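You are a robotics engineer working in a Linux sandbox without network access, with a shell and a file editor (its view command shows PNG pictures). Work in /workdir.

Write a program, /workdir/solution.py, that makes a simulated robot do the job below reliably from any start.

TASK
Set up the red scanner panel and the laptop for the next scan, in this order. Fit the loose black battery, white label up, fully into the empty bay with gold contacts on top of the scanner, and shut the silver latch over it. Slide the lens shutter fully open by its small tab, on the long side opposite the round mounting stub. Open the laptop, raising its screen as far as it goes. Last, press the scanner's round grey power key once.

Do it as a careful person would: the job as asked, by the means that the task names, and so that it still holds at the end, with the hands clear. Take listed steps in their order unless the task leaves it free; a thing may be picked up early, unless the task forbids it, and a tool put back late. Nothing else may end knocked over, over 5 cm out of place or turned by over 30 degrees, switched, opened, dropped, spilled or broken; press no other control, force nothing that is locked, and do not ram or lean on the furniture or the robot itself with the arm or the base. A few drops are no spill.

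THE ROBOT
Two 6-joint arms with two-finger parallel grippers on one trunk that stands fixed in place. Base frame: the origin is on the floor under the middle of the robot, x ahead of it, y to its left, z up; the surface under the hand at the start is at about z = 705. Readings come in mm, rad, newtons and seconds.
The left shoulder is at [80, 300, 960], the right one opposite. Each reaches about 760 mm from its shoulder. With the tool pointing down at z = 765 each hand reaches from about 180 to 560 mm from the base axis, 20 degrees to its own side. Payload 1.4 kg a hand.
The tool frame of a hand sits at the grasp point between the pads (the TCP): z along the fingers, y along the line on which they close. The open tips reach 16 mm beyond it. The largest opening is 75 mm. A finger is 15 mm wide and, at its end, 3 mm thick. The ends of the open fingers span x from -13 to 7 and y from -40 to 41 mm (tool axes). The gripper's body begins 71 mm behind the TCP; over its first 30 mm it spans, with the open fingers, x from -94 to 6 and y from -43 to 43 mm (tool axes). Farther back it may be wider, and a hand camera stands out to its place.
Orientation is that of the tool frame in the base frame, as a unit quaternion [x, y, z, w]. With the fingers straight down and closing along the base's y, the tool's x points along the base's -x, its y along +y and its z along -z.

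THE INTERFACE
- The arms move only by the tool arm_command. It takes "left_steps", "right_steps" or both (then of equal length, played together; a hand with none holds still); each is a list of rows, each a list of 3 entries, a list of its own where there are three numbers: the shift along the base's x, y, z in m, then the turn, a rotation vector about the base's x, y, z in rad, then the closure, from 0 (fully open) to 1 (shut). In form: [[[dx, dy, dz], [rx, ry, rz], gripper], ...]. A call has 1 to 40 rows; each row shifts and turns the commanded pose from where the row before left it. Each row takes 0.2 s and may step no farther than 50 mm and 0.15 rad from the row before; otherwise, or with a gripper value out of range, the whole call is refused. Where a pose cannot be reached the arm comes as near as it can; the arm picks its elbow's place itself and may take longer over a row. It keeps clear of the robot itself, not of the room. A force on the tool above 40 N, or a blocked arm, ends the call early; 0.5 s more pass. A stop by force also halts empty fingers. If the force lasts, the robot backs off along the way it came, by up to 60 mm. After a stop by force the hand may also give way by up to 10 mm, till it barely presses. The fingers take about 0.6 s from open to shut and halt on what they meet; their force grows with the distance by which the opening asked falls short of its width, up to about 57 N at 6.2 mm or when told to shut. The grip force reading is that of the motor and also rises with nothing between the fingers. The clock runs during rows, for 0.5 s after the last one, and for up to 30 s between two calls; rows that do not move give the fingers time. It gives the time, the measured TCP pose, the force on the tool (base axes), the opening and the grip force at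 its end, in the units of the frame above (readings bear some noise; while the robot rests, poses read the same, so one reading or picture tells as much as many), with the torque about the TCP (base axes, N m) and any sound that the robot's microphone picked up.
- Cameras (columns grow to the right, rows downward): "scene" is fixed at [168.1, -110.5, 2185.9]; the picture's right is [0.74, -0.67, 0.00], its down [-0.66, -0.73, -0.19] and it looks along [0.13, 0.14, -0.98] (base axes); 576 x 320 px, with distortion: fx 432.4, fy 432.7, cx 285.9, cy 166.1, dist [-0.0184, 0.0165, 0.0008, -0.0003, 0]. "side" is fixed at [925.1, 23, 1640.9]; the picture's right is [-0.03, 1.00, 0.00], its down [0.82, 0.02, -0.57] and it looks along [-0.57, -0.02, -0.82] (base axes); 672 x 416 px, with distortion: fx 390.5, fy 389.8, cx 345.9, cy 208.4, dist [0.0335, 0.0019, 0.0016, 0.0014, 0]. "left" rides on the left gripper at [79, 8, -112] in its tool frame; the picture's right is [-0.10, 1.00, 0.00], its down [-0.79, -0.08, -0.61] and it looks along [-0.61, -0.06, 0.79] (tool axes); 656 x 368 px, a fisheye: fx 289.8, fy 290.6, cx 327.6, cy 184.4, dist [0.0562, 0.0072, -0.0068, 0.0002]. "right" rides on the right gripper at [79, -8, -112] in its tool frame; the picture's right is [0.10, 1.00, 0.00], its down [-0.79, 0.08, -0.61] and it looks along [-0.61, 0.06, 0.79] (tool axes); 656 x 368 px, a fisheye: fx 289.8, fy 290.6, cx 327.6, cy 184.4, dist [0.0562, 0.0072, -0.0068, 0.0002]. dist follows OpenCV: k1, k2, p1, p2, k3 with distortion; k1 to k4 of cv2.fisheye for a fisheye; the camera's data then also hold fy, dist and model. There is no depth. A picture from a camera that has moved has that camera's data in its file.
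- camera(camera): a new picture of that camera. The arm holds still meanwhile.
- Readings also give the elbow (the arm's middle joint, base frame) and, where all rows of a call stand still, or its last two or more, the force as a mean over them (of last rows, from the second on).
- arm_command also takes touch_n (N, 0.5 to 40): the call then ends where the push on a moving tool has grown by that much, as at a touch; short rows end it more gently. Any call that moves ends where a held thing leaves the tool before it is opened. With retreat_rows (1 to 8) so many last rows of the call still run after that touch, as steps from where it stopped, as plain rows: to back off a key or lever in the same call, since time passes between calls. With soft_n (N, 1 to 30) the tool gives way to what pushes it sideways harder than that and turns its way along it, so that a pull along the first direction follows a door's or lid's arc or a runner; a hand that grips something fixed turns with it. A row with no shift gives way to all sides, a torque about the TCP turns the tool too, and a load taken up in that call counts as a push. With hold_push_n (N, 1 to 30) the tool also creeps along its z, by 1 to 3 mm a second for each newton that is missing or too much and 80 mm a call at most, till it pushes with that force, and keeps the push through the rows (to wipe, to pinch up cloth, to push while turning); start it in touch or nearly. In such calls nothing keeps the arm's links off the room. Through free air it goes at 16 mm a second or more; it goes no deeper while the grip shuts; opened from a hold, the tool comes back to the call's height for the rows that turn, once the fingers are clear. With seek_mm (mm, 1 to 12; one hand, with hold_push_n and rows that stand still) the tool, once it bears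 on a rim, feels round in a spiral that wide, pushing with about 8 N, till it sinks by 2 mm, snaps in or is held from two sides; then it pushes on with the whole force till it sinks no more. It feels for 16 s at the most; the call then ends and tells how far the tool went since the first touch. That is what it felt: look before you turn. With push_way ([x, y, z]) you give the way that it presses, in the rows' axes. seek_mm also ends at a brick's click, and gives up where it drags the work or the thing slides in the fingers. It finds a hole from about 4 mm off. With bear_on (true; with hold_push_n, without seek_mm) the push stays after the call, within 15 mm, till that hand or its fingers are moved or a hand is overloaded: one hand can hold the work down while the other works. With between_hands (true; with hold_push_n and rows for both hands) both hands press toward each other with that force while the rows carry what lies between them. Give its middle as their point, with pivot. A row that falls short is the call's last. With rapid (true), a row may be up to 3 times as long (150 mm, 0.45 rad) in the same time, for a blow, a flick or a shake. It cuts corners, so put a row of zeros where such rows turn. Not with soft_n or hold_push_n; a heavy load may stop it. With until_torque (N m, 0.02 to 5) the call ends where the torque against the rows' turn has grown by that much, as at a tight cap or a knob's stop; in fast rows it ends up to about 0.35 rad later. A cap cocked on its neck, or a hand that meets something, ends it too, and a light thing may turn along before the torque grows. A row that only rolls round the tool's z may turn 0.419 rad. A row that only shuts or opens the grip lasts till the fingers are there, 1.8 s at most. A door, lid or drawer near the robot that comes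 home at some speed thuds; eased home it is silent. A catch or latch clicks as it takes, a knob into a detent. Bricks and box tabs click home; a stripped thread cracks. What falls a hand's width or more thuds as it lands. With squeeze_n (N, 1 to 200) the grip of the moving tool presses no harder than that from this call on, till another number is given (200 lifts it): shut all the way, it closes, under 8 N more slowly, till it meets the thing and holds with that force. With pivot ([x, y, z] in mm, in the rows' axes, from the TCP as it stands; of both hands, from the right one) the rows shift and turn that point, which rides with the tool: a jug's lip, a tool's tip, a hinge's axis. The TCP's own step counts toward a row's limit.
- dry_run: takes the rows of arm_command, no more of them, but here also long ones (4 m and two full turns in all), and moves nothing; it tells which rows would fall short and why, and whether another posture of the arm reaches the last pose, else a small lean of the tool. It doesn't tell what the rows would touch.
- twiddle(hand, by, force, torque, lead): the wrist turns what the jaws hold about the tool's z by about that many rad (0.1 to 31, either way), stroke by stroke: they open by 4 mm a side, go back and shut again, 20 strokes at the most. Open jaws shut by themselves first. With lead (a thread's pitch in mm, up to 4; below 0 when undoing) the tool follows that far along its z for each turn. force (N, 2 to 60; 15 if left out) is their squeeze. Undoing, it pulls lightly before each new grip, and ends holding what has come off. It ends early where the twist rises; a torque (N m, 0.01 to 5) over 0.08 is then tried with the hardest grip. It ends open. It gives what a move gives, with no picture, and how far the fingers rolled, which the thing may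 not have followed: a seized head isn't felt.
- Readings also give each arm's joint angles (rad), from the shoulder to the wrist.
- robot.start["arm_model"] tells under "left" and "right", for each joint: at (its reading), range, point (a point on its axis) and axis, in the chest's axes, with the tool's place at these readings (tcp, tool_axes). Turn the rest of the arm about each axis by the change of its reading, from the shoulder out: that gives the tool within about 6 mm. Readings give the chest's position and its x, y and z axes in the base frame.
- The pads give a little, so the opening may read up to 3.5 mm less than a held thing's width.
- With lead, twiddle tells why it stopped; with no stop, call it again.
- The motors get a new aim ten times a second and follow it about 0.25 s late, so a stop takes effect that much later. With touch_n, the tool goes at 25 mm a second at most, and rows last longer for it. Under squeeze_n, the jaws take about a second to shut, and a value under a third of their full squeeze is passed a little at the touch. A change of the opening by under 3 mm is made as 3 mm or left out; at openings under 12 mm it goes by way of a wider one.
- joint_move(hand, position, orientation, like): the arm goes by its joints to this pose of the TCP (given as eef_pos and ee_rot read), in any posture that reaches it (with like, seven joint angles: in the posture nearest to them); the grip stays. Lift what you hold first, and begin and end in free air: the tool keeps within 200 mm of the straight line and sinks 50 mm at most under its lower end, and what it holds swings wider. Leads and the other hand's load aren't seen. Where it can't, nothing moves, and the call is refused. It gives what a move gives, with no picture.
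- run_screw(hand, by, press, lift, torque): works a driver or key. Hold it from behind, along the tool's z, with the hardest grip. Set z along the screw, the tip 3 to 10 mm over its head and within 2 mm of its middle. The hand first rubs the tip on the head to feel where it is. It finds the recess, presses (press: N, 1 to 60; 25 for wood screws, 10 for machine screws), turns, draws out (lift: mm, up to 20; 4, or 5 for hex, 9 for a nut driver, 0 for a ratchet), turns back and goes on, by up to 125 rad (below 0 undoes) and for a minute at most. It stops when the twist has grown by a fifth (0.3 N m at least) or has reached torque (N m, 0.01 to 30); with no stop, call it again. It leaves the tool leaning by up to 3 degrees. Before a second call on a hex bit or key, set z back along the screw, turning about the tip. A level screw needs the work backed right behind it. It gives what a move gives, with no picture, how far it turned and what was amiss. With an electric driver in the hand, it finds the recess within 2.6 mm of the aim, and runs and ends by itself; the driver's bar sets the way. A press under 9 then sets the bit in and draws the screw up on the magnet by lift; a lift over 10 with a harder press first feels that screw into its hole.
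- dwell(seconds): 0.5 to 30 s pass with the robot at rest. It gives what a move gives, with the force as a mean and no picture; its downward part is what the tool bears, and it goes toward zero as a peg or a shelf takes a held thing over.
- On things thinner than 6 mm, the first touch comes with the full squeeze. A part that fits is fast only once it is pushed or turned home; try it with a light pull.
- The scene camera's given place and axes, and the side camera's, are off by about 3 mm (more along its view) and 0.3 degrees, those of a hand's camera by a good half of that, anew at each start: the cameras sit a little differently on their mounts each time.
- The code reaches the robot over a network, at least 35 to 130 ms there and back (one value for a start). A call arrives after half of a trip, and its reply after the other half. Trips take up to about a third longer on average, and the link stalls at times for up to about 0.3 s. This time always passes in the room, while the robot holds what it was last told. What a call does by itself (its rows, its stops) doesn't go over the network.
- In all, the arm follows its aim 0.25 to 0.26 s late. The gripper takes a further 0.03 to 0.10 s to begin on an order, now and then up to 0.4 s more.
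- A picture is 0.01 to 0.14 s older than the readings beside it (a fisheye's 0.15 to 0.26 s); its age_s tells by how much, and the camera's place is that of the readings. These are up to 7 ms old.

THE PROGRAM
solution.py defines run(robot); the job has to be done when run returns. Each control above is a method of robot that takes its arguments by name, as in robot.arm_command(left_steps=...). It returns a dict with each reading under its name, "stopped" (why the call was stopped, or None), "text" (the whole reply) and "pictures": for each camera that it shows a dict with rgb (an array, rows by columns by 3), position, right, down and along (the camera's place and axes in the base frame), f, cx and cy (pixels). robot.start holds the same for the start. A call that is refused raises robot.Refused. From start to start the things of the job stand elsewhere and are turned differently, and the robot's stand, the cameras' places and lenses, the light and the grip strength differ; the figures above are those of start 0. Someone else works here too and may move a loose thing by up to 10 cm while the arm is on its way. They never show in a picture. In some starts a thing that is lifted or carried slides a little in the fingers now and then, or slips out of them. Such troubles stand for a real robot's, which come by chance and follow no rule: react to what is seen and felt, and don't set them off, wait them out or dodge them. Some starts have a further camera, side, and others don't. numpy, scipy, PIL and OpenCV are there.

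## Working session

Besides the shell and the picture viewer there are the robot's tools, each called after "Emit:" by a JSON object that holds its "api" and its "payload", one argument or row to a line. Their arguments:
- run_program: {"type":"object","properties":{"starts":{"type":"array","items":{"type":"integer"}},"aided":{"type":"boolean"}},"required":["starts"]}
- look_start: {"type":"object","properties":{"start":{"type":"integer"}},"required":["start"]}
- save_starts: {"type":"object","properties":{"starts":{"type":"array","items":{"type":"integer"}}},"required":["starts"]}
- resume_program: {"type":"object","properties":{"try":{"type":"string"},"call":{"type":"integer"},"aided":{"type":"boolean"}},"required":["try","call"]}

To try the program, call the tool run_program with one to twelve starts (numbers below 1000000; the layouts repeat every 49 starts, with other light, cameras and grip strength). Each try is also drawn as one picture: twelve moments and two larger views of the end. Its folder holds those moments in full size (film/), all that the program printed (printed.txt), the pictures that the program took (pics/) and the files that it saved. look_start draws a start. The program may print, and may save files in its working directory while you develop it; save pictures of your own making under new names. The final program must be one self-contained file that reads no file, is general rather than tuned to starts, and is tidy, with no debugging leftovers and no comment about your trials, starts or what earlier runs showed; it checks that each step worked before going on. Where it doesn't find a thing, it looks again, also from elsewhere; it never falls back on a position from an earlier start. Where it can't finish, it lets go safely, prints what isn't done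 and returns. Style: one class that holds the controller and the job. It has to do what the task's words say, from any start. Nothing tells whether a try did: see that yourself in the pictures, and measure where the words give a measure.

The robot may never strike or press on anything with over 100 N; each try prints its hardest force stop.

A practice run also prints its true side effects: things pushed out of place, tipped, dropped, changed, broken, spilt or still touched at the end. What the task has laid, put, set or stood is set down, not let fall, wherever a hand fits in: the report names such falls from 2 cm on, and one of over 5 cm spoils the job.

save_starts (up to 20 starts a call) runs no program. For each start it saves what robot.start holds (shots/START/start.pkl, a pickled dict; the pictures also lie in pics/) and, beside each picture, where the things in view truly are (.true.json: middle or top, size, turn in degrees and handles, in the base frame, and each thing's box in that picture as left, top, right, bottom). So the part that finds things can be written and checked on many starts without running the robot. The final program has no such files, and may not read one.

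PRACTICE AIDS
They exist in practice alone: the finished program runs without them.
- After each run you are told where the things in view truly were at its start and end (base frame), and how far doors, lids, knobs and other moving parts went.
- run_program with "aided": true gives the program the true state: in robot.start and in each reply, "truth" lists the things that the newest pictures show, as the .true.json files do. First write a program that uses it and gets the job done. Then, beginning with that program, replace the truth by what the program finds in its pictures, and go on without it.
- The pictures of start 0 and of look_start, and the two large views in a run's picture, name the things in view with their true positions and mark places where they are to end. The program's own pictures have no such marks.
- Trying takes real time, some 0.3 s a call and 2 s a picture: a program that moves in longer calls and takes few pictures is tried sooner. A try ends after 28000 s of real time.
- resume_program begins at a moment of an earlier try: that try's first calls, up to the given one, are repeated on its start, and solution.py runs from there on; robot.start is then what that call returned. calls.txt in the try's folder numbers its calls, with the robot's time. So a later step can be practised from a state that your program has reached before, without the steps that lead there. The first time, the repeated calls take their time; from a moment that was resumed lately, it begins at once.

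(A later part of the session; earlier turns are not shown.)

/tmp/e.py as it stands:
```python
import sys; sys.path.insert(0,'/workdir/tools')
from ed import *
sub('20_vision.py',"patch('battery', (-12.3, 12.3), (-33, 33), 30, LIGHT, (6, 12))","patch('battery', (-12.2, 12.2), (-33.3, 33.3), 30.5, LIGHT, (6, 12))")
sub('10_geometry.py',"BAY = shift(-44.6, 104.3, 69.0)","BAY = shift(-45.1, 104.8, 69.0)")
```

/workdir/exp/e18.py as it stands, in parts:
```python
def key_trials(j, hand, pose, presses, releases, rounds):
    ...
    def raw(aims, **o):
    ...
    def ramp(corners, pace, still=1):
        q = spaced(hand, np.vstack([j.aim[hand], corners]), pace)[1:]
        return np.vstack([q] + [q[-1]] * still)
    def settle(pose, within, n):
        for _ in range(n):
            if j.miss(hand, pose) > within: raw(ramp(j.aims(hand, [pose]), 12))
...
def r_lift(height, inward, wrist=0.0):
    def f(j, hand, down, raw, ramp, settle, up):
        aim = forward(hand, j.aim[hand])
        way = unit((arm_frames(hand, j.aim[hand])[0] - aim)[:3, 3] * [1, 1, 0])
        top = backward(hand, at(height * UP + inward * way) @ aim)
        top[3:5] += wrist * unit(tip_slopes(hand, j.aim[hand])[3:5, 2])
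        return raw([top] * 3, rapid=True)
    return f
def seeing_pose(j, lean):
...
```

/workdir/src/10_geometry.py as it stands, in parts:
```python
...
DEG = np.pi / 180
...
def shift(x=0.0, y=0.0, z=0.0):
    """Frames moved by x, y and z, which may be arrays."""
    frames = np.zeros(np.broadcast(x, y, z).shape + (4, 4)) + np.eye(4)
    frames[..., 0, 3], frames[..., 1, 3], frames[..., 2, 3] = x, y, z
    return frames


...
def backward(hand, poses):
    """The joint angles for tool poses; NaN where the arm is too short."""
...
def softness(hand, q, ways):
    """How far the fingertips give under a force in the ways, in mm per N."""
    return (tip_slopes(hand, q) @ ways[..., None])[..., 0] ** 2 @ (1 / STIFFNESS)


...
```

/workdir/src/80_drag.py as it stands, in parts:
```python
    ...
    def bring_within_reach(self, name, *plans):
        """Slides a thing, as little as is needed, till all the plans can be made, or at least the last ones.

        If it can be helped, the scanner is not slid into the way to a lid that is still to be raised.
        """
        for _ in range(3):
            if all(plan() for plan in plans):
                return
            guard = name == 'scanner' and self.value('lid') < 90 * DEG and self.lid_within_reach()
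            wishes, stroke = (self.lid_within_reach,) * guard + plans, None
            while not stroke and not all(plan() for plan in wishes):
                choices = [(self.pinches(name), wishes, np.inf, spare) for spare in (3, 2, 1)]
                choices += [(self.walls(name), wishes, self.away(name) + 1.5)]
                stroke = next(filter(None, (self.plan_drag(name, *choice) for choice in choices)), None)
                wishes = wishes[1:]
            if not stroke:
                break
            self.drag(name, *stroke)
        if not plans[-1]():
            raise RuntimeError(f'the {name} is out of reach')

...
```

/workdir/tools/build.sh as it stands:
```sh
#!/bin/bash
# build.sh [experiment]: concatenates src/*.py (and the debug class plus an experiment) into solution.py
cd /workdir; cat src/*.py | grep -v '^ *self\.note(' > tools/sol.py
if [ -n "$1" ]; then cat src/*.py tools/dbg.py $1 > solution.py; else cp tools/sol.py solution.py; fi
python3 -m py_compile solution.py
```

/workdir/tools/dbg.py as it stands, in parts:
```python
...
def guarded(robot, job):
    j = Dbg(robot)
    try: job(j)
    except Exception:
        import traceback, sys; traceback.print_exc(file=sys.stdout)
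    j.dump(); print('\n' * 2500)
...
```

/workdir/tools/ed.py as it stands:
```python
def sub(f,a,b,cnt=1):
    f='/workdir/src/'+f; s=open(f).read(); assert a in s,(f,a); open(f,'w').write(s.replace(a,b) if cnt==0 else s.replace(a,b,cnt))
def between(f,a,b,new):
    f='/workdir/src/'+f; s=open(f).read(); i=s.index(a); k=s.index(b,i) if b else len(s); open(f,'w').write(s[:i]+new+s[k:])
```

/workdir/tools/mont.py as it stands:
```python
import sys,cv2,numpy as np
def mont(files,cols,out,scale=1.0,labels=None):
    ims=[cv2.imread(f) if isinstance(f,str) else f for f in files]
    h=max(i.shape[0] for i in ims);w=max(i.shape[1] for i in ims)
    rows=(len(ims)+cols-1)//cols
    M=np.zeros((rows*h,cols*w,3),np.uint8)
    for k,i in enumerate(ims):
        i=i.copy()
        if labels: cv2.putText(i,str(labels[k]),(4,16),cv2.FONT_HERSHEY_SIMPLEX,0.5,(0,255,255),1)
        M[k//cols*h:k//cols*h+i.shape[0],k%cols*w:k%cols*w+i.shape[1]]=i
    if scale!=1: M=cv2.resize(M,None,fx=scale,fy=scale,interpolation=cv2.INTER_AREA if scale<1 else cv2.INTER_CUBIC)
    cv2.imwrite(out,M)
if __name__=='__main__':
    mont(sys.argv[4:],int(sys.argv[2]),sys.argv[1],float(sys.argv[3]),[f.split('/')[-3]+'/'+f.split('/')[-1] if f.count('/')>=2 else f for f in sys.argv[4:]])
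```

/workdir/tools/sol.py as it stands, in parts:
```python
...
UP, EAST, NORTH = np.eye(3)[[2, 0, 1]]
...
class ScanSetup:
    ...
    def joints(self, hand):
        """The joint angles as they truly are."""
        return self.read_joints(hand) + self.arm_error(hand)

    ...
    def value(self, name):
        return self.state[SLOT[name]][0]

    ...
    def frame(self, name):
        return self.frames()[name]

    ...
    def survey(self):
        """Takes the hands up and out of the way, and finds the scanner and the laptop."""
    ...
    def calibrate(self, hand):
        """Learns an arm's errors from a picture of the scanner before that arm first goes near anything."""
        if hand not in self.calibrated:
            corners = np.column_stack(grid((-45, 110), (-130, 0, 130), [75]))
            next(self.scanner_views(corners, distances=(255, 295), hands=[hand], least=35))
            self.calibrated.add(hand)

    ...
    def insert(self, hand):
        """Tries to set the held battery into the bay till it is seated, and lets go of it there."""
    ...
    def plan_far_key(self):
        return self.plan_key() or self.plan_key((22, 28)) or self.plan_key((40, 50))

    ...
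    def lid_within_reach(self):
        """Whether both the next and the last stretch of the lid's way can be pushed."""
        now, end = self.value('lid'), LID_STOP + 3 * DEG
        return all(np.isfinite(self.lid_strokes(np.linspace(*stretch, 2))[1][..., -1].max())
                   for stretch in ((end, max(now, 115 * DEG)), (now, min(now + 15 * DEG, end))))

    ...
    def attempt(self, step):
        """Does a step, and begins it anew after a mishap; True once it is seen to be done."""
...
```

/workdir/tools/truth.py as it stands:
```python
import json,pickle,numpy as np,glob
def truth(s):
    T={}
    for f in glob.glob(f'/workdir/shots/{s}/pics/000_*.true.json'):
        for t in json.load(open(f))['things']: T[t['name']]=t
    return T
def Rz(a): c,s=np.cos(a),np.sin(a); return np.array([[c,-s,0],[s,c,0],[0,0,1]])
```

```bash
cd /workdir; cat exp/keylib.py; ls -t exp | head -20; sed -n 1,60p tools/off.py
```

```text
def key_trials(j, hand, pose, presses, releases, rounds):
    j.closure[hand] = 1.0
    def peek():
        view = ScanSetup.look(j, hand); ScanSetup.correct(j, view, 'scanner')
        for camera in ('side', 'scene', None):
            pixels = project(view, carry(inverse(j.camera_frame(view)) @ j.frame('scanner'), DISPLAY))
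            blue = -sample(view['planes'][GOLD], pixels)[sample(view['free'], pixels) > 0.9]
            if len(blue) > 5: break
            view = ScanSetup.look(j, camera)
        return np.median(blue) > 0.06
    def raw(aims, **o):
        q = np.vstack([j.aim[hand], aims]); poses = forward(hand, q)
        rows = [[((b - a)[:3, 3] / 1000).tolist(), rotation_between(a, b).tolist(), j.closure[hand]] for a, b in zip(poses, poses[1:])]
        for k in range(0, len(rows), 40): ScanSetup.take_readings(j, j.robot.arm_command(**{hand + '_steps': rows[k:k + 40]}, **o))
        for aim in q[1:]:
            j.trail[hand] = np.clip(j.trail[hand] + aim - j.aim[hand], -SLACK, SLACK); j.aim[hand] = aim
        if j.readings['stopped'] or 'out of reach' in j.readings['text']:
            j.aim[hand], j.trail[hand] = j.read_joints(hand), np.zeros(6); return False
        return True
    def ramp(corners, pace, still=1):
        q = spaced(hand, np.vstack([j.aim[hand], corners]), pace)[1:]
        return np.vstack([q] + [q[-1]] * still)
    def settle(pose, within, n):
        for _ in range(n):
            if j.miss(hand, pose) > within: raw(ramp(j.aims(hand, [pose]), 12))
    j.travel(hand, j.frame('scanner') @ shift(z=45) @ pose, 0)
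    settle(j.frame('scanner') @ shift(z=22) @ pose, 1.5, 3)
    lit = peek(); P, R = {k: '' for k in presses}, {k: '' for k in releases}; n = 0
    print('levers', tip_slopes(hand, j.joints(hand))[:, 2].round())
    for r in range(rounds):
      for name, press in presses.items():
        rel = list(releases)[(n + r * (len(presses) % len(releases) == 0)) % len(releases)]; n += 1
        down = j.frame('scanner') @ shift(z=-2) @ pose
        hover = j.wanted_joints(hand, shift(z=35) @ down)
        j.heard = ''
        env = dict(j=j, hand=hand, down=down, raw=raw, ramp=ramp, settle=settle, up=j.give(hand, UP))
        ok = press(**env); heard = j.heard
        mid = peek(); F = j.readings[hand + '_ft_force']; z = (j.tool(hand) - down)[2, 3]
        ok2 = releases[rel](**env)
        j.doubt('scanner', NUDGED)
        raw(ramp([hover], 30, 2))
        settle(shift(z=22) @ down, 2.5, 2)
        end = peek()
        P[name] += ('.' if mid != lit else 'X' if 'click' in heard else '0') + ('' if ok else 's') + ('2' if heard.count('click') > 1 else '')
        R[rel] += ('.' if mid == end else 'X') + ('' if ok2 else 's')
        print('T', name, rel, 'z %.1f' % z, F, mid != lit, mid == end, ok, ok2, j.heard); lit = end
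    for k, v in {**P, **R}.items(): print('SUM %-10s %2d %s' % (k, v.count('X'), v))

def p_ramp(pace, force, start=12, axis=False):
    def f(j, hand, down, raw, ramp, settle, up):
        way = UP
        if axis: way = unit((arm_frames(hand, j.joints(hand))[3] - j.tool(hand) @ TIP)[:3, 3]); way = way / way[2]
        settle(at(start * way) @ down, 1.5, 3)
        aims = j.aims(hand, [down]); return raw(ramp(aims + [aims[-1] - j.give(hand, force * way)], pace))
    return f
def p_hold(force):
    def f(j, hand, down, raw, ramp, settle, up):
        settle(shift(z=7) @ down, 1.5, 3)
        raw([j.aim[hand]] * 8, hold_push_n=force, push_way=[0, 0, -1], bear_on=True)
        j.aim[hand] = j.read_joints(hand); return True
    return f
def r_lift(height, inward, wrist=0.0):
    def f(j, hand, down, raw, ramp, settle, up):
        aim = forward(hand, j.aim[hand])
        way = unit((arm_frames(hand, j.aim[hand])[0] - aim)[:3, 3] * [1, 1, 0])
        top = backward(hand, at(height * UP + inward * way) @ aim)
        top[3:5] += wrist * unit(tip_slopes(hand, j.aim[hand])[3:5, 2])
        return raw([top] * 3, rapid=True)
    return f
def seeing_pose(j, lean):
    scanner = j.frame('scanner')
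    turns = turn('z', -heading(scanner)) @ leaning((lean,))
    poses = touching(POWER_KEY, -UP[None], turns)
    right, down, _ = np.moveaxis(unit(carry(inverse(shift(z=10) @ poses[:, 0] @ CAMERA), DISPLAY)), -1, 0)
    shown = ((np.abs(right) < 0.8) & (np.abs(down) < 0.5) & (down < np.maximum(np.abs(right) - 0.25, 0))).mean(1)
    hand, index = j.best_path(scanner @ shift(z=np.array([45, 0])) @ poses, 100 * (shown < 0.3), 0, touch=('strip', 'scanner'), margin=2)
    print(hand, 'shown', shown[index])
    return hand, poses[index, 0]
e27.py
e26.py
e25.py
e24.py
e23.py
e22.py
e21.py
e20.py
e19.py
e18.py
e17.py
keylib.py
e16.py
e15.py
e14.py
e13.py
e12.py
all.py
e11.py
e10.py
import sys,pickle,time; sys.path.insert(0,'/workdir/tools')
from sol import *
import sol
from truth import truth
from mont import mont
class Fake:
    def __init__(s,start): s.start=start; s.pics=dict(start['pictures'])
    def camera(s,camera): return {'pictures':{camera:s.pics[camera]}}
def shot(s): return ScanSetup(Fake(pickle.load(open(f'/workdir/shots/{s}/start.pkl','rb'))))
def true_frames(T):
    if not isinstance(T,dict): T=truth(T)
    P=lambda t:shift(*t['centre'][:2],TABLE)@turn('z',t['yaw']*DEG)
    return dict(scanner=P(T['red scanner panel']),battery=P(T['battery pack']),laptop=P(T['laptop'])@shift(30.3,137.65))
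def diff(A,B): D=inverse(B)@A; return np.round([*D[:3,3],heading(D)/DEG],1)
def draw(j,view,names,k=1,g=0.6,crop=None):
    im=cv2.resize((255*(view['rgb'][...,::-1]/255.)**g*(0.75+0.25*view['free'][...,None])).astype(np.uint8),None,fx=k,fy=k,interpolation=cv2.INTER_CUBIC)
    for n in names:
        e,px,nn,sc=j.visible_edges(view,EDGES[n],j.state)
        if not len(e): continue
        off,c=find_edges(view,e['colour'],px,nn,np.full(len(e),2.5))
        for p,o,cc in zip(px,off,c): cv2.circle(im,np.int32(np.round(((p+.5)*k-.5)*8)).tolist(),9,(0,255,0) if cc>0.035 and abs(o)<1.5 else (255,80,0),-1,cv2.LINE_AA,3)
    return im
def load(run): return pickle.load(open(f'/workdir/runs/{run}/views.pkl','rb'))
def restore(d):
    """(job, view) as they were when the picture was taken"""
    j=ScanSetup.__new__(ScanSetup); j.__dict__.update({k:x for k,x in pickle.loads(pickle.dumps(d)).items() if k!='pic'})
    if 'read' not in d: j.take_readings(j.readings)
    if d['pic'] is None: return j,None
    v=dict(d['pic']); v['planes']=colour_planes(v['rgb']); v['free']=j.free_pixels(v); return j,v
def ortho(j,view,frame,o,ex,ey,ur,vr,k=5,g=0.45,step=10):
    us=np.arange(ur[0],ur[1],1/k); vs=np.arange(vr[1],vr[0],-1/k); U,W=np.meshgrid(us,vs)
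    P=np.array(o,float)+U[...,None]*np.array(ex,float)+W[...,None]*np.array(ey,float)
    im=cv2.remap(view['rgb'],project(view,carry(inverse(j.camera_frame(view))@frame,P.reshape(-1,3))).reshape(U.shape+(2,)).astype(np.float32),None,cv2.INTER_CUBIC)
    im=im[...,::-1].astype(np.float32); im=(255*np.clip(im/max(np.percentile(im,97),1),0,1)**g).astype(np.uint8).copy()
    for u in range(int(np.ceil(ur[0]/step))*step,int(ur[1]),step):
        x=int((u-ur[0])*k); cv2.putText(im,str(u),(x-10,im.shape[0]-4),0,0.35,(255,0,0))
        for w in range(int(np.ceil(vr[0]/step))*step,int(vr[1]),step): cv2.circle(im,(x,int((vr[1]-w)*k)),1,(0,255,0),-1)
    for w in range(int(np.ceil(vr[0]/step))*step,int(vr[1]),step): cv2.putText(im,str(w),(0,int((vr[1]-w)*k)+3),0,0.35,(255,0,0))
    return im
```

```bash
cd /workdir && python3 - <<'EOF'
import glob,re,collections
R=collections.defaultdict(lambda: collections.defaultdict(str))
for f in sorted(glob.glob('runs/0*/printed.txt')):
    for l in open(f):
        if l.startswith('SUM') and f[5:8]<'057':
            p=l.split(); R[f[5:8]][p[1]]+=p[-1] if len(p)>3 else ''
for r,d in R.items(): print(r, {k:'%d/%d%s'%(v.count('X'),v.count('X')+v.count('.'), ' s%d'%v.count('s') if 's' in v else '') for k,v in d.items()})
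EOF
grep -l keylib exp/*.py; for e in e17 e18 e20 e21 e22 e23; do echo "--- $e"; grep -vE '^\s*$' exp/$e.py | tail -14 | cut -c1-220; done 2>/dev/null | head -90; cat runs/05[56]*/printed.txt | grep -E '^key [0-9]' | cut -c1-7 | sort | uniq -c
```

```text
045 {'now': '4/12', 'slow': '5/12', 'fast': '0/12 s1', 'axis': '3/12', 'axisfast': '5/12', 'hold': '7/12', 'lift': '0/15', 'liftwrist': '2/15', 'liftout': '1/14', 'liftin': '1/14', 'wrist': '3/14'}
046 {'no': '0/0'}
047 {'now': '11/70', 'f10': '14/70 s2', 'f14': '4/70 s3', 'f19': '2/70 s9', 'step': '10/70 s14', 'lift': '4/350'}
--- e17
    scanner = j.frame('scanner')
    turns = turn('z', -heading(scanner)) @ leaning((lean,))
    poses = touching(POWER_KEY, -UP[None], turns)
    right, down, _ = np.moveaxis(unit(carry(inverse(shift(z=10) @ poses[:, 0] @ CAMERA), DISPLAY)), -1, 0)
    shown = ((np.abs(right) < 0.8) & (np.abs(down) < 0.5) & (down < np.maximum(np.abs(right) - 0.25, 0))).mean(1)
    hand, index = j.best_path(scanner @ shift(z=np.array([45, 0])) @ poses, 100 * (shown < 0.3), 0, touch=('strip', 'scanner'), margin=2)
    print(hand, 'shown', shown[index])
    return hand, poses[index, 0]
def run(robot): resumed(robot, '042_start269', 260.9, job)
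def job(j):
    hand, pose = seeing_pose(j, 30)
    key_trials(j, hand, pose, {'now': p_ramp(6, 5), 'slow': p_ramp(1.5, 5, 7), 'fast': p_ramp(14, 8), 'axis': p_ramp(6, 6, axis=True),
                               'axisfast': p_ramp(12, 9, axis=True), 'hold': p_hold(6)},
               {'lift': r_lift(115, 20), 'liftwrist': r_lift(90, 20, 0.2), 'liftout': r_lift(115, -0), 'liftin': r_lift(100, 70), 'wrist': r_lift(40, 10, 0.3)}, 12)
--- e18
    def f(j, hand, down, raw, ramp, settle, up):
        settle(shift(z=start) @ down, 1.5, 3)
        a = j.aims(hand, [down])[-1] - force * up
        return raw([a, a], rapid=True)
    return f
def run(robot): guarded(robot, job)
def job(j):
    j.survey(); j.attempt(j.fit_battery); j.attempt(j.shut_latch)
    hand, pose = j.plan_far_key()
    j.calibrate(hand)
    hand, pose = seeing_pose(j, round(angle_between(pose[:3, 2], -UP) / DEG))
    j.calibrate(hand)
    key_trials(j, hand, pose, {'now': p_ramp(6, 5), 'f10': p_ramp(10, 8), 'f14': p_ramp(14, 8), 'f19': p_ramp(19, 9), 'step': p_step(7, 7)},
               {'lift': r_lift(115, 20)}, 14)
--- e20
      j.play(hand,[np.array([0.2,0.5,1.7,0.9,np.pi/2,0])]); here=forward(hand,j.aim[hand])
      turns=leaning((0,10,20,30,45,60),15)
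      n=0
      while n<260:
        R=turns[rng.integers(len(turns))]
        P=shift(340,SIDE[hand]*rng.uniform(-60,420),rng.uniform(720,850))@R
        path=shift(-6.0*np.arange(39))@P; q=backward(hand,path); room=j.joint_room(hand,q)
        if room[:24].min()<0.05 or norm(rotation_between(here,P))>2.6: continue
        n+=1
        rows=[[((P-here)[:3,3]/1000).tolist(),rotation_between(here,P).tolist(),1]]+[[[-0.006,0,0],[0,0,0],1]]*38
        r=j.robot.dry_run(**{hand+'_steps':rows})
        out.append((hand,P,r['text']))
      j.park(hand)
    pickle.dump(out,open('map.pkl','wb'))
--- e21
def run(robot): resumed(robot, '049_start328', 320.0, job)
def job(j):
    j.done.append('press the power key')
    print(j.put_back('scanner'))
    for c in j.fixed_cameras: j.look(c)
--- e22
    for hand in SIDE:
      j.park(OTHER[hand]); j.travel(hand,np.array([0.2,0.5,1.7,0.9,np.pi/2,0])); j.grip(hand,0); here=forward(hand,j.aim[hand])
      turns=leaning((0,10,20,30,45,60),15)
      n=0
      while n<200:
        R=turns[rng.integers(len(turns))]
        P=shift(340,SIDE[hand]*rng.uniform(-60,420),rng.uniform(720,850))@R
        path=shift(-6.0*np.arange(39))@P; q=backward(hand,path); room=j.joint_room(hand,q)
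        if room[:24].min()<0.05 or norm(rotation_between(here,P))>2.6: continue
        n+=1
        rows=[[((P-here)[:3,3]/1000).tolist(),rotation_between(here,P).tolist(),1]]+[[[-0.006,0,0],[0,0,0],1]]*38
        r=j.robot.dry_run(**{hand+'_steps':rows})
        out.append((hand,P,r['text']))
    pickle.dump(out,open('map.pkl','wb'))
--- e23
    go('still',[[z,z,1]])
    j.aim[hand]=j.read_joints(hand); j.travel(hand,shift(300,-330,760)@turn('z',np.pi/2)@DOWN,0)
    go('still',[[z,z,1]])
    go('body and back',[[[-0.04,0,0],z,1]]*4+[[[0.04,0,0],z,1]]*4)
    go('still',[[z,z,1]])
    go('body',[[[-0.04,0,0],z,1]]*4)
    go('back 40',[[[0.04,0,0],z,1]])
    j.aim[hand]=j.read_joints(hand); j.travel(hand,shift(250,-330,740)@turn('z',np.pi/2)@DOWN,0)
    go('press table',[[[0,0,-0.012],z,1]]*3)
    go('body',[[[-0.02,0,0],z,1]]*4)
    go('still',[[z,z,1]]*3)
    go('up 10',[[[0,0,0.01],z,1]])
    go('up 10',[[[0.002,0,0.01],z,1]])
    go('up 10',[[[0.002,0,0.01],z,1]])
     12 key 0 l
     12 key 0 r
      2 key 8 l
```

```bash
cd /workdir && python3 - <<'EOF'
import sys; sys.path.insert(0,'/workdir/tools')
from ed import *
sub('80_drag.py', """            guard = name == 'scanner' and self.value('lid') < 90 * DEG and self.lid_within_reach()
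            wishes, stroke = (self.lid_within_reach,) * guard + plans, None
""", """            wishes, stroke = plans, None
            if name == 'scanner' and self.value('lid') < 90 * DEG and self.lid_within_reach():
                wishes = (self.lid_within_reach, *plans)
""")
EOF
grep -n "\* (not\|\] \* \|) \* (" src/*.py | grep -v np\\. | head; head -12 exp/e18.py | cut -c1-150
cat exp/keylib.py > exp/e28.py; cat >> exp/e28.py <<'EOF'
def p_now():
    def f(j, hand, down, raw, ramp, settle, up):
        settle(shift(z=12) @ down, 1.5, 3)
        aims = j.aims(hand, [down]); pace = np.clip(4.2 * softness(hand, j.joints(hand), UP) - 4.5, 6, 17)
        return raw(ramp(aims + [aims[-1] - 8 * up], pace))
    return f
def p_rest(pace, depth=0.5, force=8):
    def f(j, hand, down, raw, ramp, settle, up):
        settle(shift(z=10) @ down, 1.5, 3)
        raw(ramp(j.aims(hand, [shift(z=-depth) @ down]), 2.5, 2))
        early = 'click' in j.heard
        if early: print('EARLY')
        return raw(ramp([j.aim[hand] - force * up], pace))
    return f
def run(robot): guarded(robot, job)
def job(j):
    j.survey(); j.attempt(j.fit_battery); j.attempt(j.shut_latch)
    hand, pose = j.plan_far_key()
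    j.calibrate(hand)
    hand, pose = seeing_pose(j, 24)
    j.calibrate(hand)
    print('soft', softness(hand, backward(hand, j.frame('scanner') @ pose), UP))
    key_trials(j, hand, pose, {'now': p_now(), 'rest22': p_rest(22), 'rest14': p_rest(14), 'rest7': p_rest(7)}, {'lift': r_lift(115, 20)}, 12)
EOF
tools/build.sh exp/e28.py
```

```text
src/10_geometry.py:228:    return at(points - tip_lead(turns, ways)[..., None] * ways) @ turns[:, None] @ inverse(TIP)
src/20_vision.py:146:        u = a * scale + 2 * k[2] * a * b + k[3] * (square + 2 * a * a)
src/20_vision.py:147:        v = b * scale + k[2] * (square + 2 * b * b) + 2 * k[3] * a * b
src/20_vision.py:172:    middle = pixels[:, None] + normals[:, None] * steps[:, None]
src/20_vision.py:187:    return offset * found, contrast[rows, best] * found
src/20_vision.py:200:UNKNOWNS = {'scanner': [0] * 6, 'laptop': [0] * 6, 'battery': [0] * 6, 'latch': [0], 'shutter': [0], 'lid': [0],
src/20_vision.py:201:            'scene mount': [3, 3, 5] + [0.005] * 3, 'side mount': [3, 3, 5] + [0.005] * 3}
src/20_vision.py:205:    UNKNOWNS.update({_hand: [0.035] * 6, _hand + ' play': list(PLAY), _hand + ' mount': [1.3, 1.3, 2.2] + [0.003] * 3})
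src/30_filter.py:103:        return RIDERS[name] + ('battery',) * (self.holder == name)
src/30_filter.py:162:                                   int(view['f'] * radius / norm(centre)), 1, -1)
def key_trials(j, hand, pose, presses, releases, rounds):
    j.closure[hand] = 1.0
    def peek():
        view = ScanSetup.look(j, hand); ScanSetup.correct(j, view, 'scanner')
        for camera in ('side', 'scene', None):
            pixels = project(view, carry(inverse(j.camera_frame(view)) @ j.frame('scanner'), DISPLAY))
            blue = -sample(view['planes'][GOLD], pixels)[sample(view['free'], pixels) > 0.9]
            if len(blue) > 5: break
            view = ScanSetup.look(j, camera)
        return np.median(blue) > 0.06
    def raw(aims, **o):
        q = np.vstack([j.aim[hand], aims]); poses = forward(hand, q)
```

Emit:
{"api": "run_program", "payload": {
  "starts": [431,416,269,406,411,422],
  "aided": true
}}

```text
start 431: the program ran to its end; ended at 1064 s after 698 calls; force stops 0; side effects: none; picture: runs/066_start431/film.png
truly, at the start (base frame, mm): red scanner panel middle [462.0, 59.0, 755.0], turned 103.0 degrees; battery latch middle [413.0, 36.0, 811.0], turned to 90.0 degrees (shut 0.0, open 90.0); lens shutter middle [447.0, 184.0, 742.0], slid to 0.0 (shut 0.0, open 34.0); laptop lid middle [563.0, 549.0, 815.0], turned to 30.0 degrees (shut 0.0, open 110.0); scanner power key middle [590.0, 47.0, 775.0], slid to -0.0 (shut 0.0, open 2.0); battery pack middle [212.0, 283.0, 720.0], turned -45.0 degrees; laptop space key middle [497.0, 561.0, 738.0], slid to -0.0 (shut 0.0, open 2.0); laptop middle [527.0, 553.0, 725.0], turned -42.0 degrees; scanner scan key middle [551.0, 38.0, 775.0], slid to -0.0 (shut 0.0,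 open 2.0); laptop enter key middle [624.0, 496.0, 738.0], slid to -0.0 (shut 0.0, open 2.0); laptop escape key middle [475.0, 710.0, 738.0], slid to -0.0 (shut 0.0, open 2.0)
truly, at the end (base frame, mm): red scanner panel middle [462.0, 59.0, 755.0], turned 103.0 degrees; battery latch middle [389.0, -3.0, 811.0], turned to 0.0 degrees (shut 0.0, open 90.0); lens shutter middle [447.0, 184.0, 742.0], slid to 0.0 (shut 0.0, open 34.0); laptop lid middle [563.0, 549.0, 815.0], turned to 30.0 degrees (shut 0.0, open 110.0); scanner power key middle [590.0, 47.0, 775.0], slid to -0.0 (shut 0.0, open 2.0); scanner scan key middle [551.0, 38.0, 775.0], slid to -0.0 (shut 0.0, open 2.0); battery pack middle [349.0, 62.0, 789.0], turned -34.0 degrees
truly, parts that move: battery latch turns from 0 (shut) to 90 (open) degrees: 90 at the start, -0 to 90 on the way, 0 at the end; lens shutter slides from 0 (shut) to 34 (open) mm: 0 at the start, 0 to 0 on the way, 0 at the end; laptop lid turns from 0 (shut) to 110 (open) degrees: 30 at the start, 30 to 30 on the way, 30 at the end; scanner power key slides from 0 (shut) to 2 (open) mm: -0 at the start, -0 to 1.5 on the way, -0 at the end; laptop space key slides from 0 (shut) to 2 (open) mm: -0 at the start, -0 to -0 on the way, -0 at the end; scanner scan key slides from 0 (shut) to 2 (open) mm: -0 at the start, -0 to -0 on the way, -0 at the end; laptop enter key slides from 0 (shut) to 2 (open) mm: -0 at the start, -0 to -0 on the way, -0 at the end; laptop escape key slides from 0 (shut) to 2 (open) mm: -0 at the start, -0 to -0 on the way, -0 at the end

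start 416: the program ran to its end; ended at 664 s after 523 calls; force stops 0; side effects: none; picture: runs/066_start416/film.png
truly, at the start (base frame, mm): red scanner panel middle [481.0, 19.0, 755.0], turned 121.0 degrees; battery latch middle [442.0, -19.0, 811.0], turned to 90.0 degrees (shut 0.0, open 90.0); lens shutter middle [427.0, 133.0, 742.0], slid to 0.0 (shut 0.0, open 34.0); laptop lid middle [563.0, 549.0, 815.0], turned to 30.0 degrees (shut 0.0, open 110.0); scanner power key middle [605.0, 49.0, 775.0], slid to -0.0 (shut 0.0, open 2.0); battery pack middle [212.0, 283.0, 720.0], turned -45.0 degrees; laptop space key middle [497.0, 561.0, 738.0], slid to -0.0 (shut 0.0, open 2.0); laptop middle [527.0, 553.0, 725.0], turned -42.0 degrees; laptop enter key middle [624.0, 496.0, 738.0], slid to -0.0 (shut 0.0, open 2.0); scanner scan key middle [571.0, 28.0, 775.0], slid to -0.0 (shut 0.0, open 2.0); laptop escape key middle [475.0, 710.0, 738.0], slid to -0.0 (shut 0.0, open 2.0)
truly, at the end (base frame, mm): red scanner panel middle [481.0, 19.0, 755.0], turned 121.0 degrees; battery latch middle [431.0, -64.0, 811.0], turned to 0.0 degrees (shut 0.0, open 90.0); lens shutter middle [427.0, 133.0, 742.0], slid to 0.0 (shut 0.0, open 34.0); laptop lid middle [563.0, 549.0, 815.0], turned to 30.0 degrees (shut 0.0, open 110.0); scanner power key middle [605.0, 48.0, 775.0], slid to -0.0 (shut 0.0, open 2.0); scanner scan key middle [571.0, 28.0, 775.0], slid to -0.0 (shut 0.0, open 2.0); battery pack middle [414.0, -74.0, 789.0], turned 122.0 degrees
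truly, parts that move: battery latch turns from 0 (shut) to 90 (open) degrees: 90 at the start, -0 to 90 on the way, 0 at the end; lens shutter slides from 0 (shut) to 34 (open) mm: 0 at the start, 0 to 0 on the way, 0 at the end; laptop lid turns from 0 (shut) to 110 (open) degrees: 30 at the start, 30 to 30 on the way, 30 at the end; scanner power key slides from 0 (shut) to 2 (open) mm: -0 at the start, -0 to 1.5 on the way, -0 at the end; laptop space key slides from 0 (shut) to 2 (open) mm: -0 at the start, -0 to -0 on the way, -0 at the end; laptop enter key slides from 0 (shut) to 2 (open) mm: -0 at the start, -0 to -0 on the way, -0 at the end; scanner scan key slides from 0 (shut) to 2 (open) mm: -0 at the start, -0 to -0 on the way, -0 at the end; laptop escape key slides from 0 (shut) to 2 (open) mm: -0 at the start, -0 to -0 on the way, -0 at the end

start 269: the program ran to its end; ended at 607 s after 531 calls; force stops 0; side effects: none; picture: runs/066_start269/film.png
truly, at the start (base frame, mm): red scanner panel middle [481.0, 19.0, 755.0], turned 121.0 degrees; battery latch middle [442.0, -19.0, 811.0], turned to 90.0 degrees (shut 0.0, open 90.0); lens shutter middle [427.0, 133.0, 742.0], slid to 0.0 (shut 0.0, open 34.0); laptop lid middle [563.0, 549.0, 815.0], turned to 30.0 degrees (shut 0.0, open 110.0); scanner power key middle [605.0, 49.0, 775.0], slid to -0.0 (shut 0.0, open 2.0); battery pack middle [212.0, 283.0, 720.0], turned -45.0 degrees; laptop space key middle [497.0, 561.0, 738.0], slid to -0.0 (shut 0.0, open 2.0); laptop middle [527.0, 553.0, 725.0], turned -42.0 degrees; laptop enter key middle [624.0, 496.0, 738.0], slid to -0.0 (shut 0.0, open 2.0); scanner scan key middle [571.0, 28.0, 775.0], slid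 to -0.0 (shut 0.0, open 2.0); laptop escape key middle [475.0, 710.0, 738.0], slid to -0.0 (shut 0.0, open 2.0)
truly, at the end (base frame, mm): red scanner panel middle [481.0, 19.0, 755.0], turned 121.0 degrees; battery latch middle [431.0, -64.0, 811.0], turned to 0.0 degrees (shut 0.0, open 90.0); lens shutter middle [427.0, 133.0, 742.0], slid to 0.0 (shut 0.0, open 34.0); laptop lid middle [563.0, 549.0, 815.0], turned to 30.0 degrees (shut 0.0, open 110.0); scanner power key middle [605.0, 48.0, 775.0], slid to -0.0 (shut 0.0, open 2.0); scanner scan key middle [571.0, 28.0, 775.0], slid to -0.0 (shut 0.0, open 2.0); battery pack middle [414.0, -74.0, 789.0], turned 121.0 degrees
truly, parts that move: battery latch turns from 0 (shut) to 90 (open) degrees: 90 at the start, -0 to 90 on the way, 0 at the end; lens shutter slides from 0 (shut) to 34 (open) mm: 0 at the start, 0 to 0 on the way, 0 at the end; laptop lid turns from 0 (shut) to 110 (open) degrees: 30 at the start, 30 to 30 on the way, 30 at the end; scanner power key slides from 0 (shut) to 2 (open) mm: -0 at the start, -0 to 1.5 on the way, -0 at the end; laptop space key slides from 0 (shut) to 2 (open) mm: -0 at the start, -0 to -0 on the way, -0 at the end; laptop enter key slides from 0 (shut) to 2 (open) mm: -0 at the start, -0 to -0 on the way, -0 at the end; scanner scan key slides from 0 (shut) to 2 (open) mm: -0 at the start, -0 to -0 on the way, -0 at the end; laptop escape key slides from 0 (shut) to 2 (open) mm: -0 at the start, -0 to -0 on the way, -0 at the end

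start 406: the program ran to its end; ended at 558 s after 502 calls; force stops 0; side effects: none; picture: runs/066_start406/film.png
truly, at the start (base frame, mm): red scanner panel middle [427.0, 122.0, 755.0], turned -136.0 degrees; battery latch middle [472.0, 93.0, 811.0], turned to 90.0 degrees (shut 0.0, open 90.0); lens shutter middle [328.0, 44.0, 742.0], slid to 0.0 (shut 0.0, open 34.0); laptop lid middle [563.0, 549.0, 815.0], turned to 30.0 degrees (shut 0.0, open 110.0); scanner power key middle [371.0, 237.0, 775.0], slid to -0.0 (shut 0.0, open 2.0); scanner scan key middle [398.0, 209.0, 775.0], slid to -0.0 (shut 0.0, open 2.0); battery pack middle [212.0, 283.0, 720.0], turned -45.0 degrees; laptop space key middle [497.0, 561.0, 738.0], slid to -0.0 (shut 0.0, open 2.0); laptop middle [527.0, 553.0, 725.0], turned -42.0 degrees; laptop enter key middle [624.0, 496.0, 738.0], slid to -0.0 (shut 0.0, open 2.0); laptop power key middle [755.0, 495.0, 738.0], slid to -0.0 (shut 0.0, open 2.0); laptop escape key middle [475.0, 710.0, 738.0], slid to -0.0 (shut 0.0, open 2.0)
truly, at the end (base frame, mm): red scanner panel middle [427.0, 122.0, 755.0], turned -136.0 degrees; battery latch middle [518.0, 92.0, 811.0], turned to 0.0 degrees (shut 0.0, open 90.0); lens shutter middle [328.0, 45.0, 742.0], slid to 0.0 (shut 0.0, open 34.0); laptop lid middle [563.0, 549.0, 815.0], turned to 30.0 degrees (shut 0.0, open 110.0); scanner power key middle [371.0, 237.0, 775.0], slid to -0.0 (shut 0.0, open 2.0); scanner scan key middle [398.0, 209.0, 775.0], slid to -0.0 (shut 0.0, open 2.0); battery pack middle [532.0, 78.0, 789.0], turned -136.0 degrees; laptop space key middle [497.0, 561.0, 738.0], slid to -0.0 (shut 0.0, open 2.0); laptop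 middle [527.0, 553.0, 725.0], turned -42.0 degrees; laptop enter key middle [624.0, 496.0, 738.0], slid to -0.0 (shut 0.0, open 2.0)
truly, parts that move: battery latch turns from 0 (shut) to 90 (open) degrees: 90 at the start, -0 to 90 on the way, 0 at the end; lens shutter slides from 0 (shut) to 34 (open) mm: 0 at the start, 0 to 0 on the way, 0 at the end; laptop lid turns from 0 (shut) to 110 (open) degrees: 30 at the start, 30 to 30 on the way, 30 at the end; scanner power key slides from 0 (shut) to 2 (open) mm: -0 at the start, -0 to 1.5 on the way, -0 at the end; scanner scan key slides from 0 (shut) to 2 (open) mm: -0 at the start, -0 to -0 on the way, -0 at the end; laptop space key slides from 0 (shut) to 2 (open) mm: -0 at the start, -0 to -0 on the way, -0 at the end; laptop enter key slides from 0 (shut) to 2 (open) mm: -0 at the start, -0 to -0 on the way, -0 at the end; laptop power key slides from 0 (shut) to 2 (open) mm: -0 at the start, -0 to -0 on the way, -0 at the end

start 411: the program ran to its end; ended at 633 s after 554 calls; force stops 1, the hardest at 40 N; side effects: none; picture: runs/066_start411/film.png
truly, at the start (base frame, mm): red scanner panel middle [404.0, 114.0, 755.0], turned 91.0 degrees; battery latch middle [352.0, 101.0, 811.0], turned to 90.0 degrees (shut 0.0, open 90.0); lens shutter middle [415.0, 240.0, 742.0], slid to 0.0 (shut 0.0, open 34.0); laptop lid middle [563.0, 549.0, 815.0], turned to 30.0 degrees (shut 0.0, open 110.0); scanner power key middle [527.0, 78.0, 775.0], slid to -0.0 (shut 0.0, open 2.0); battery pack middle [212.0, 283.0, 720.0], turned -45.0 degrees; scanner scan key middle [487.0, 77.0, 775.0], slid to -0.0 (shut 0.0, open 2.0); laptop space key middle [497.0, 561.0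, 738.0], slid to -0.0 (shut 0.0, open 2.0); laptop middle [527.0, 553.0, 725.0], turned -42.0 degrees; laptop enter key middle [624.0, 496.0, 738.0], slid to -0.0 (shut 0.0, open 2.0); laptop escape key middle [475.0, 710.0, 738.0], slid to -0.0 (shut 0.0, open 2.0)
truly, at the end (base frame, mm): red scanner panel middle [405.0, 114.0, 755.0], turned 91.0 degrees; battery latch middle [321.0, 67.0, 811.0], turned to 0.0 degrees (shut 0.0, open 90.0); lens shutter middle [415.0, 240.0, 742.0], slid to 0.0 (shut 0.0, open 34.0); laptop lid middle [563.0, 549.0, 815.0], turned to 30.0 degrees (shut 0.0, open 110.0); scanner power key middle [527.0, 77.0, 775.0], slid to -0.0 (shut 0.0, open 2.0); scanner scan key middle [487.0, 77.0, 775.0], slid to -0.0 (shut 0.0, open 2.0); battery pack middle [301.0, 67.0, 789.0], turned 91.0 degrees; laptop enter key middle [624.0, 496.0, 738.0], slid to -0.0 (shut 0.0, open 2.0)
truly, parts that move: battery latch turns from 0 (shut) to 90 (open) degrees: 90 at the start, -0 to 90 on the way, 0 at the end; lens shutter slides from 0 (shut) to 34 (open) mm: 0 at the start, 0 to 0 on the way, 0 at the end; laptop lid turns from 0 (shut) to 110 (open) degrees: 30 at the start, 30 to 30 on the way, 30 at the end; scanner power key slides from 0 (shut) to 2 (open) mm: -0 at the start, -0 to 1.5 on the way, -0 at the end; scanner scan key slides from 0 (shut) to 2 (open) mm: -0 at the start, -0 to -0 on the way, -0 at the end; laptop space key slides from 0 (shut) to 2 (open) mm: -0 at the start, -0 to -0 on the way, -0 at the end; laptop enter key slides from 0 (shut) to 2 (open) mm: -0 at the start, -0 to -0 on the way, -0 at the end; laptop escape key slides from 0 (shut) to 2 (open) mm: -0 at the start, -0 to -0 on the way, -0 at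 the end

start 422: the program ran to its end; ended at 624 s after 529 calls; force stops 0; side effects: none; picture: runs/066_start422/film.png
truly, at the start (base frame, mm): red scanner panel middle [399.0, 76.0, 755.0], turned -111.0 degrees; battery latch middle [452.0, 68.0, 811.0], turned to 90.0 degrees (shut 0.0, open 90.0); lens shutter middle [341.0, -36.0, 742.0], slid to 0.0 (shut 0.0, open 34.0); laptop lid middle [563.0, 549.0, 815.0], turned to 30.0 degrees (shut 0.0, open 110.0); scanner power key middle [300.0, 157.0, 775.0], slid to -0.0 (shut 0.0, open 2.0); scanner scan key middle [337.0, 143.0, 775.0], slid to -0.0 (shut 0.0, open 2.0); battery pack middle [212.0, 283.0, 720.0], turned -45.0 degrees; laptop space key middle [497.0, 561.0, 738.0], slid to -0.0 (shut 0.0, open 2.0); laptop middle [527.0, 553.0, 725.0], turned -42.0 degrees; laptop enter key middle [624.0, 496.0, 738.0], slid to -0.0 (shut 0.0, open 2.0); laptop escape key middle [475.0, 710.0, 738.0], slid to -0.0 (shut 0.0, open 2.0)
truly, at the end (base frame, mm): red scanner panel middle [399.0, 76.0, 755.0], turned -111.0 degrees; battery latch middle [494.0, 87.0, 811.0], turned to 0.0 degrees (shut 0.0, open 90.0); lens shutter middle [341.0, -36.0, 742.0], slid to 0.0 (shut 0.0, open 34.0); laptop lid middle [563.0, 549.0, 815.0], turned to 30.0 degrees (shut 0.0, open 110.0); scanner power key middle [300.0, 157.0, 775.0], slid to -0.0 (shut 0.0, open 2.0); scanner scan key middle [337.0, 143.0, 775.0], slid to -0.0 (shut 0.0, open 2.0); battery pack middle [513.0, 80.0, 789.0], turned -111.0 degrees
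truly, parts that move: battery latch turns from 0 (shut) to 90 (open) degrees: 90 at the start, -0 to 90 on the way, 0 at the end; lens shutter slides from 0 (shut) to 34 (open) mm: 0 at the start, 0 to 0 on the way, 0 at the end; laptop lid turns from 0 (shut) to 110 (open) degrees: 30 at the start, 30 to 30 on the way, 30 at the end; scanner power key slides from 0 (shut) to 2 (open) mm: -0 at the start, -0 to 1.5 on the way, -0 at the end; scanner scan key slides from 0 (shut) to 2 (open) mm: -0 at the start, -0 to -0 on the way, -0 at the end; laptop space key slides from 0 (shut) to 2 (open) mm: -0 at the start, -0 to -0 on the way, -0 at the end; laptop enter key slides from 0 (shut) to 2 (open) mm: -0 at the start, -0 to -0 on the way, -0 at the end; laptop escape key slides from 0 (shut) to 2 (open) mm: -0 at the start, -0 to -0 on the way, -0 at the end
```

```bash
cd /workdir; for s in 431 416 269 406 411 422; do echo "== $s $(grep -E '^soft|^levers' runs/066_start$s/printed.txt | tr '\n' ' ') early $(grep -c EARLY runs/066_start$s/printed.txt)"; grep ^SUM runs/066_start$s/printed.txt; done; grep -vE '^push|^$|^  scan|^       laptop|^T ' runs/066_start431/printed.txt | cut -c1-150 | grep -vE "see .*(True)" | head -90
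```

```text
== 431 soft 6.635448020431789 levers [   0. -565. -344. -101.  -12.   17.]  early 31
SUM now        12 XXXXXXXXXXXX
SUM rest22     12 XXXXXXXXXXXX
SUM rest14     12 XXXXXXXXXXXX
SUM rest7      12 X2XXXXXXXXXXX
SUM lift        0 ................................................
== 416 soft 6.884947228273222 levers [   0. -581. -350. -103.  -16.   17.]  early 33
SUM now         1 ......X.....
SUM rest22      5 .X...X.X.XX.
SUM rest14      2 .......X.X2..
SUM rest7       5 XX.X..X....X
SUM lift        0 ................................................
== 269 soft 6.917110850625521 levers [   0. -582. -352. -105.  -17.   18.]  early 35
SUM now         0 ............
SUM rest22      5 X.X2.X.X..X2..
SUM rest14      2 ....X2....X..2
SUM rest7       3 ....X.X.2..X.
SUM lift        0 ................................................
== 406 soft 2.200417854659634 levers [   0. -300. -253.  -64.    4.    1.]  early 36
SUM now         1 ..........X.
SUM rest22      1 .....X......
SUM rest14      0 ............
SUM rest7       1 .......X....
SUM lift        0 ................................................
== 411 soft 5.078257678047496 levers [   0. -504. -313.  -80.   -9.   12.]  early 36
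SUM now         1 Xs...........
SUM rest22      4 .X....XX.X..
SUM rest14      3 ....XX.X....
SUM rest7       2 ......X...X.
SUM lift        0 ................................................
== 422 soft 2.490995869491428 levers [   0. -258. -267.  -94.   -6.   16.]  early 34
SUM now         0 ............
SUM rest22      0 ............
SUM rest14      3 .....X....XX
SUM rest7       3 ....X.....XX
SUM lift        0 ................................................
  see -1 left ('left',) 0.68 38 False
  see 8 left ('scanner',) 0.56 15 False
pick label left pitch -30 [ 0.  0. 28.] battery at [206.3 278.  705.   -0.   -0.  -45.4]
  see 10 left ('scanner',) 0.00 0 False
  see 11 left ('scanner',) 0.00 0 False
  see 12 left ('scanner', 'latch') 0.00 0 False
  see 12 left ('scanner',) 0.00 0 False
Mishap: the battery slipped out of the fingers
  see 17 left ('scanner',) 0.00 0 False
  detect left flank False
  detect left flank True
pick flank left pitch -20 [ 0.  0. 29.] battery at [270.  323.8 705.    0.   -0.   50.2]
  see 18 left ('scanner',) 0.00 0 False
  see 19 left ('scanner', 'latch') 0.00 0 False
  see 19 left ('scanner',) 0.00 0 False
set down at [ 10.1 105.2 113.1 -69.3  69.3 -69.3]
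pick end right pitch -20 [ 0.  0. 29.] battery at [379.1  62.3 817.4 -65.9 -78.8  78.3]
  see 22 right ('back',) 0.27 7 False
set down at [ 44.2  99.2  71.5   0.   -0.  135.3]
  detect right flank False
  detect right flank False
  detect right flank False
  detect right flank False
  detect scene flank False
  detect side flank False
  detect left flank False
  detect left flank False
  detect left back True
pick back right pitch -20 [ 0.  0. 29.] battery at [364.7  73.3 776.1   0.   -0.   54. ]
  see 29 right ('back',) 0.47 18 False
  detect right flank False
  detect right flank False
  detect right flank False
  detect right flank False
  detect right flank False
  detect right flank False
  detect right flank False
  detect right flank False
  detect scene flank False
  detect side flank False
  detect left flank False
  detect left flank False
  detect left flank False
  detect left flank False
  detect left flank False
  detect left flank False
  detect left flank False
  detect left flank False
  see 35 left ('scanner',) 0.89 8 False
  detect left flank False
  detect left flank False
  detect left flank False
  detect left flank False
  see 36 right ('scanner',) 0.00 0 False
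  detect right flank False
  detect right flank False
  detect right flank False
  detect right flank False
  detect right flank False
  detect right flank False
  detect right flank False
  detect right flank False
  detect left flank False
  detect left flank False
  detect left flank False
  detect left flank False
  see 39 right ('scanner',) 0.00 0 False
  detect right flank False
  detect right flank False
  detect right flank False
  detect right flank False
Mishap: the battery is not to be seen
  detect left flank False
  detect left flank False
  detect left flank False
  detect left flank False
  detect scene flank False
  detect side flank False
  detect left flank False
  detect left flank False
  detect left back True
pick back right pitch -10 [ 0. 10. 29.] battery at [364.5  73.5 776.    0.   -0.   54.6]
  see 48 right ('back',) 0.59 27 False
  detect right flank False
  detect right flank False
  detect right flank False
  detect right flank False
  detect right flank False
  detect right flank False
  detect right flank False
```

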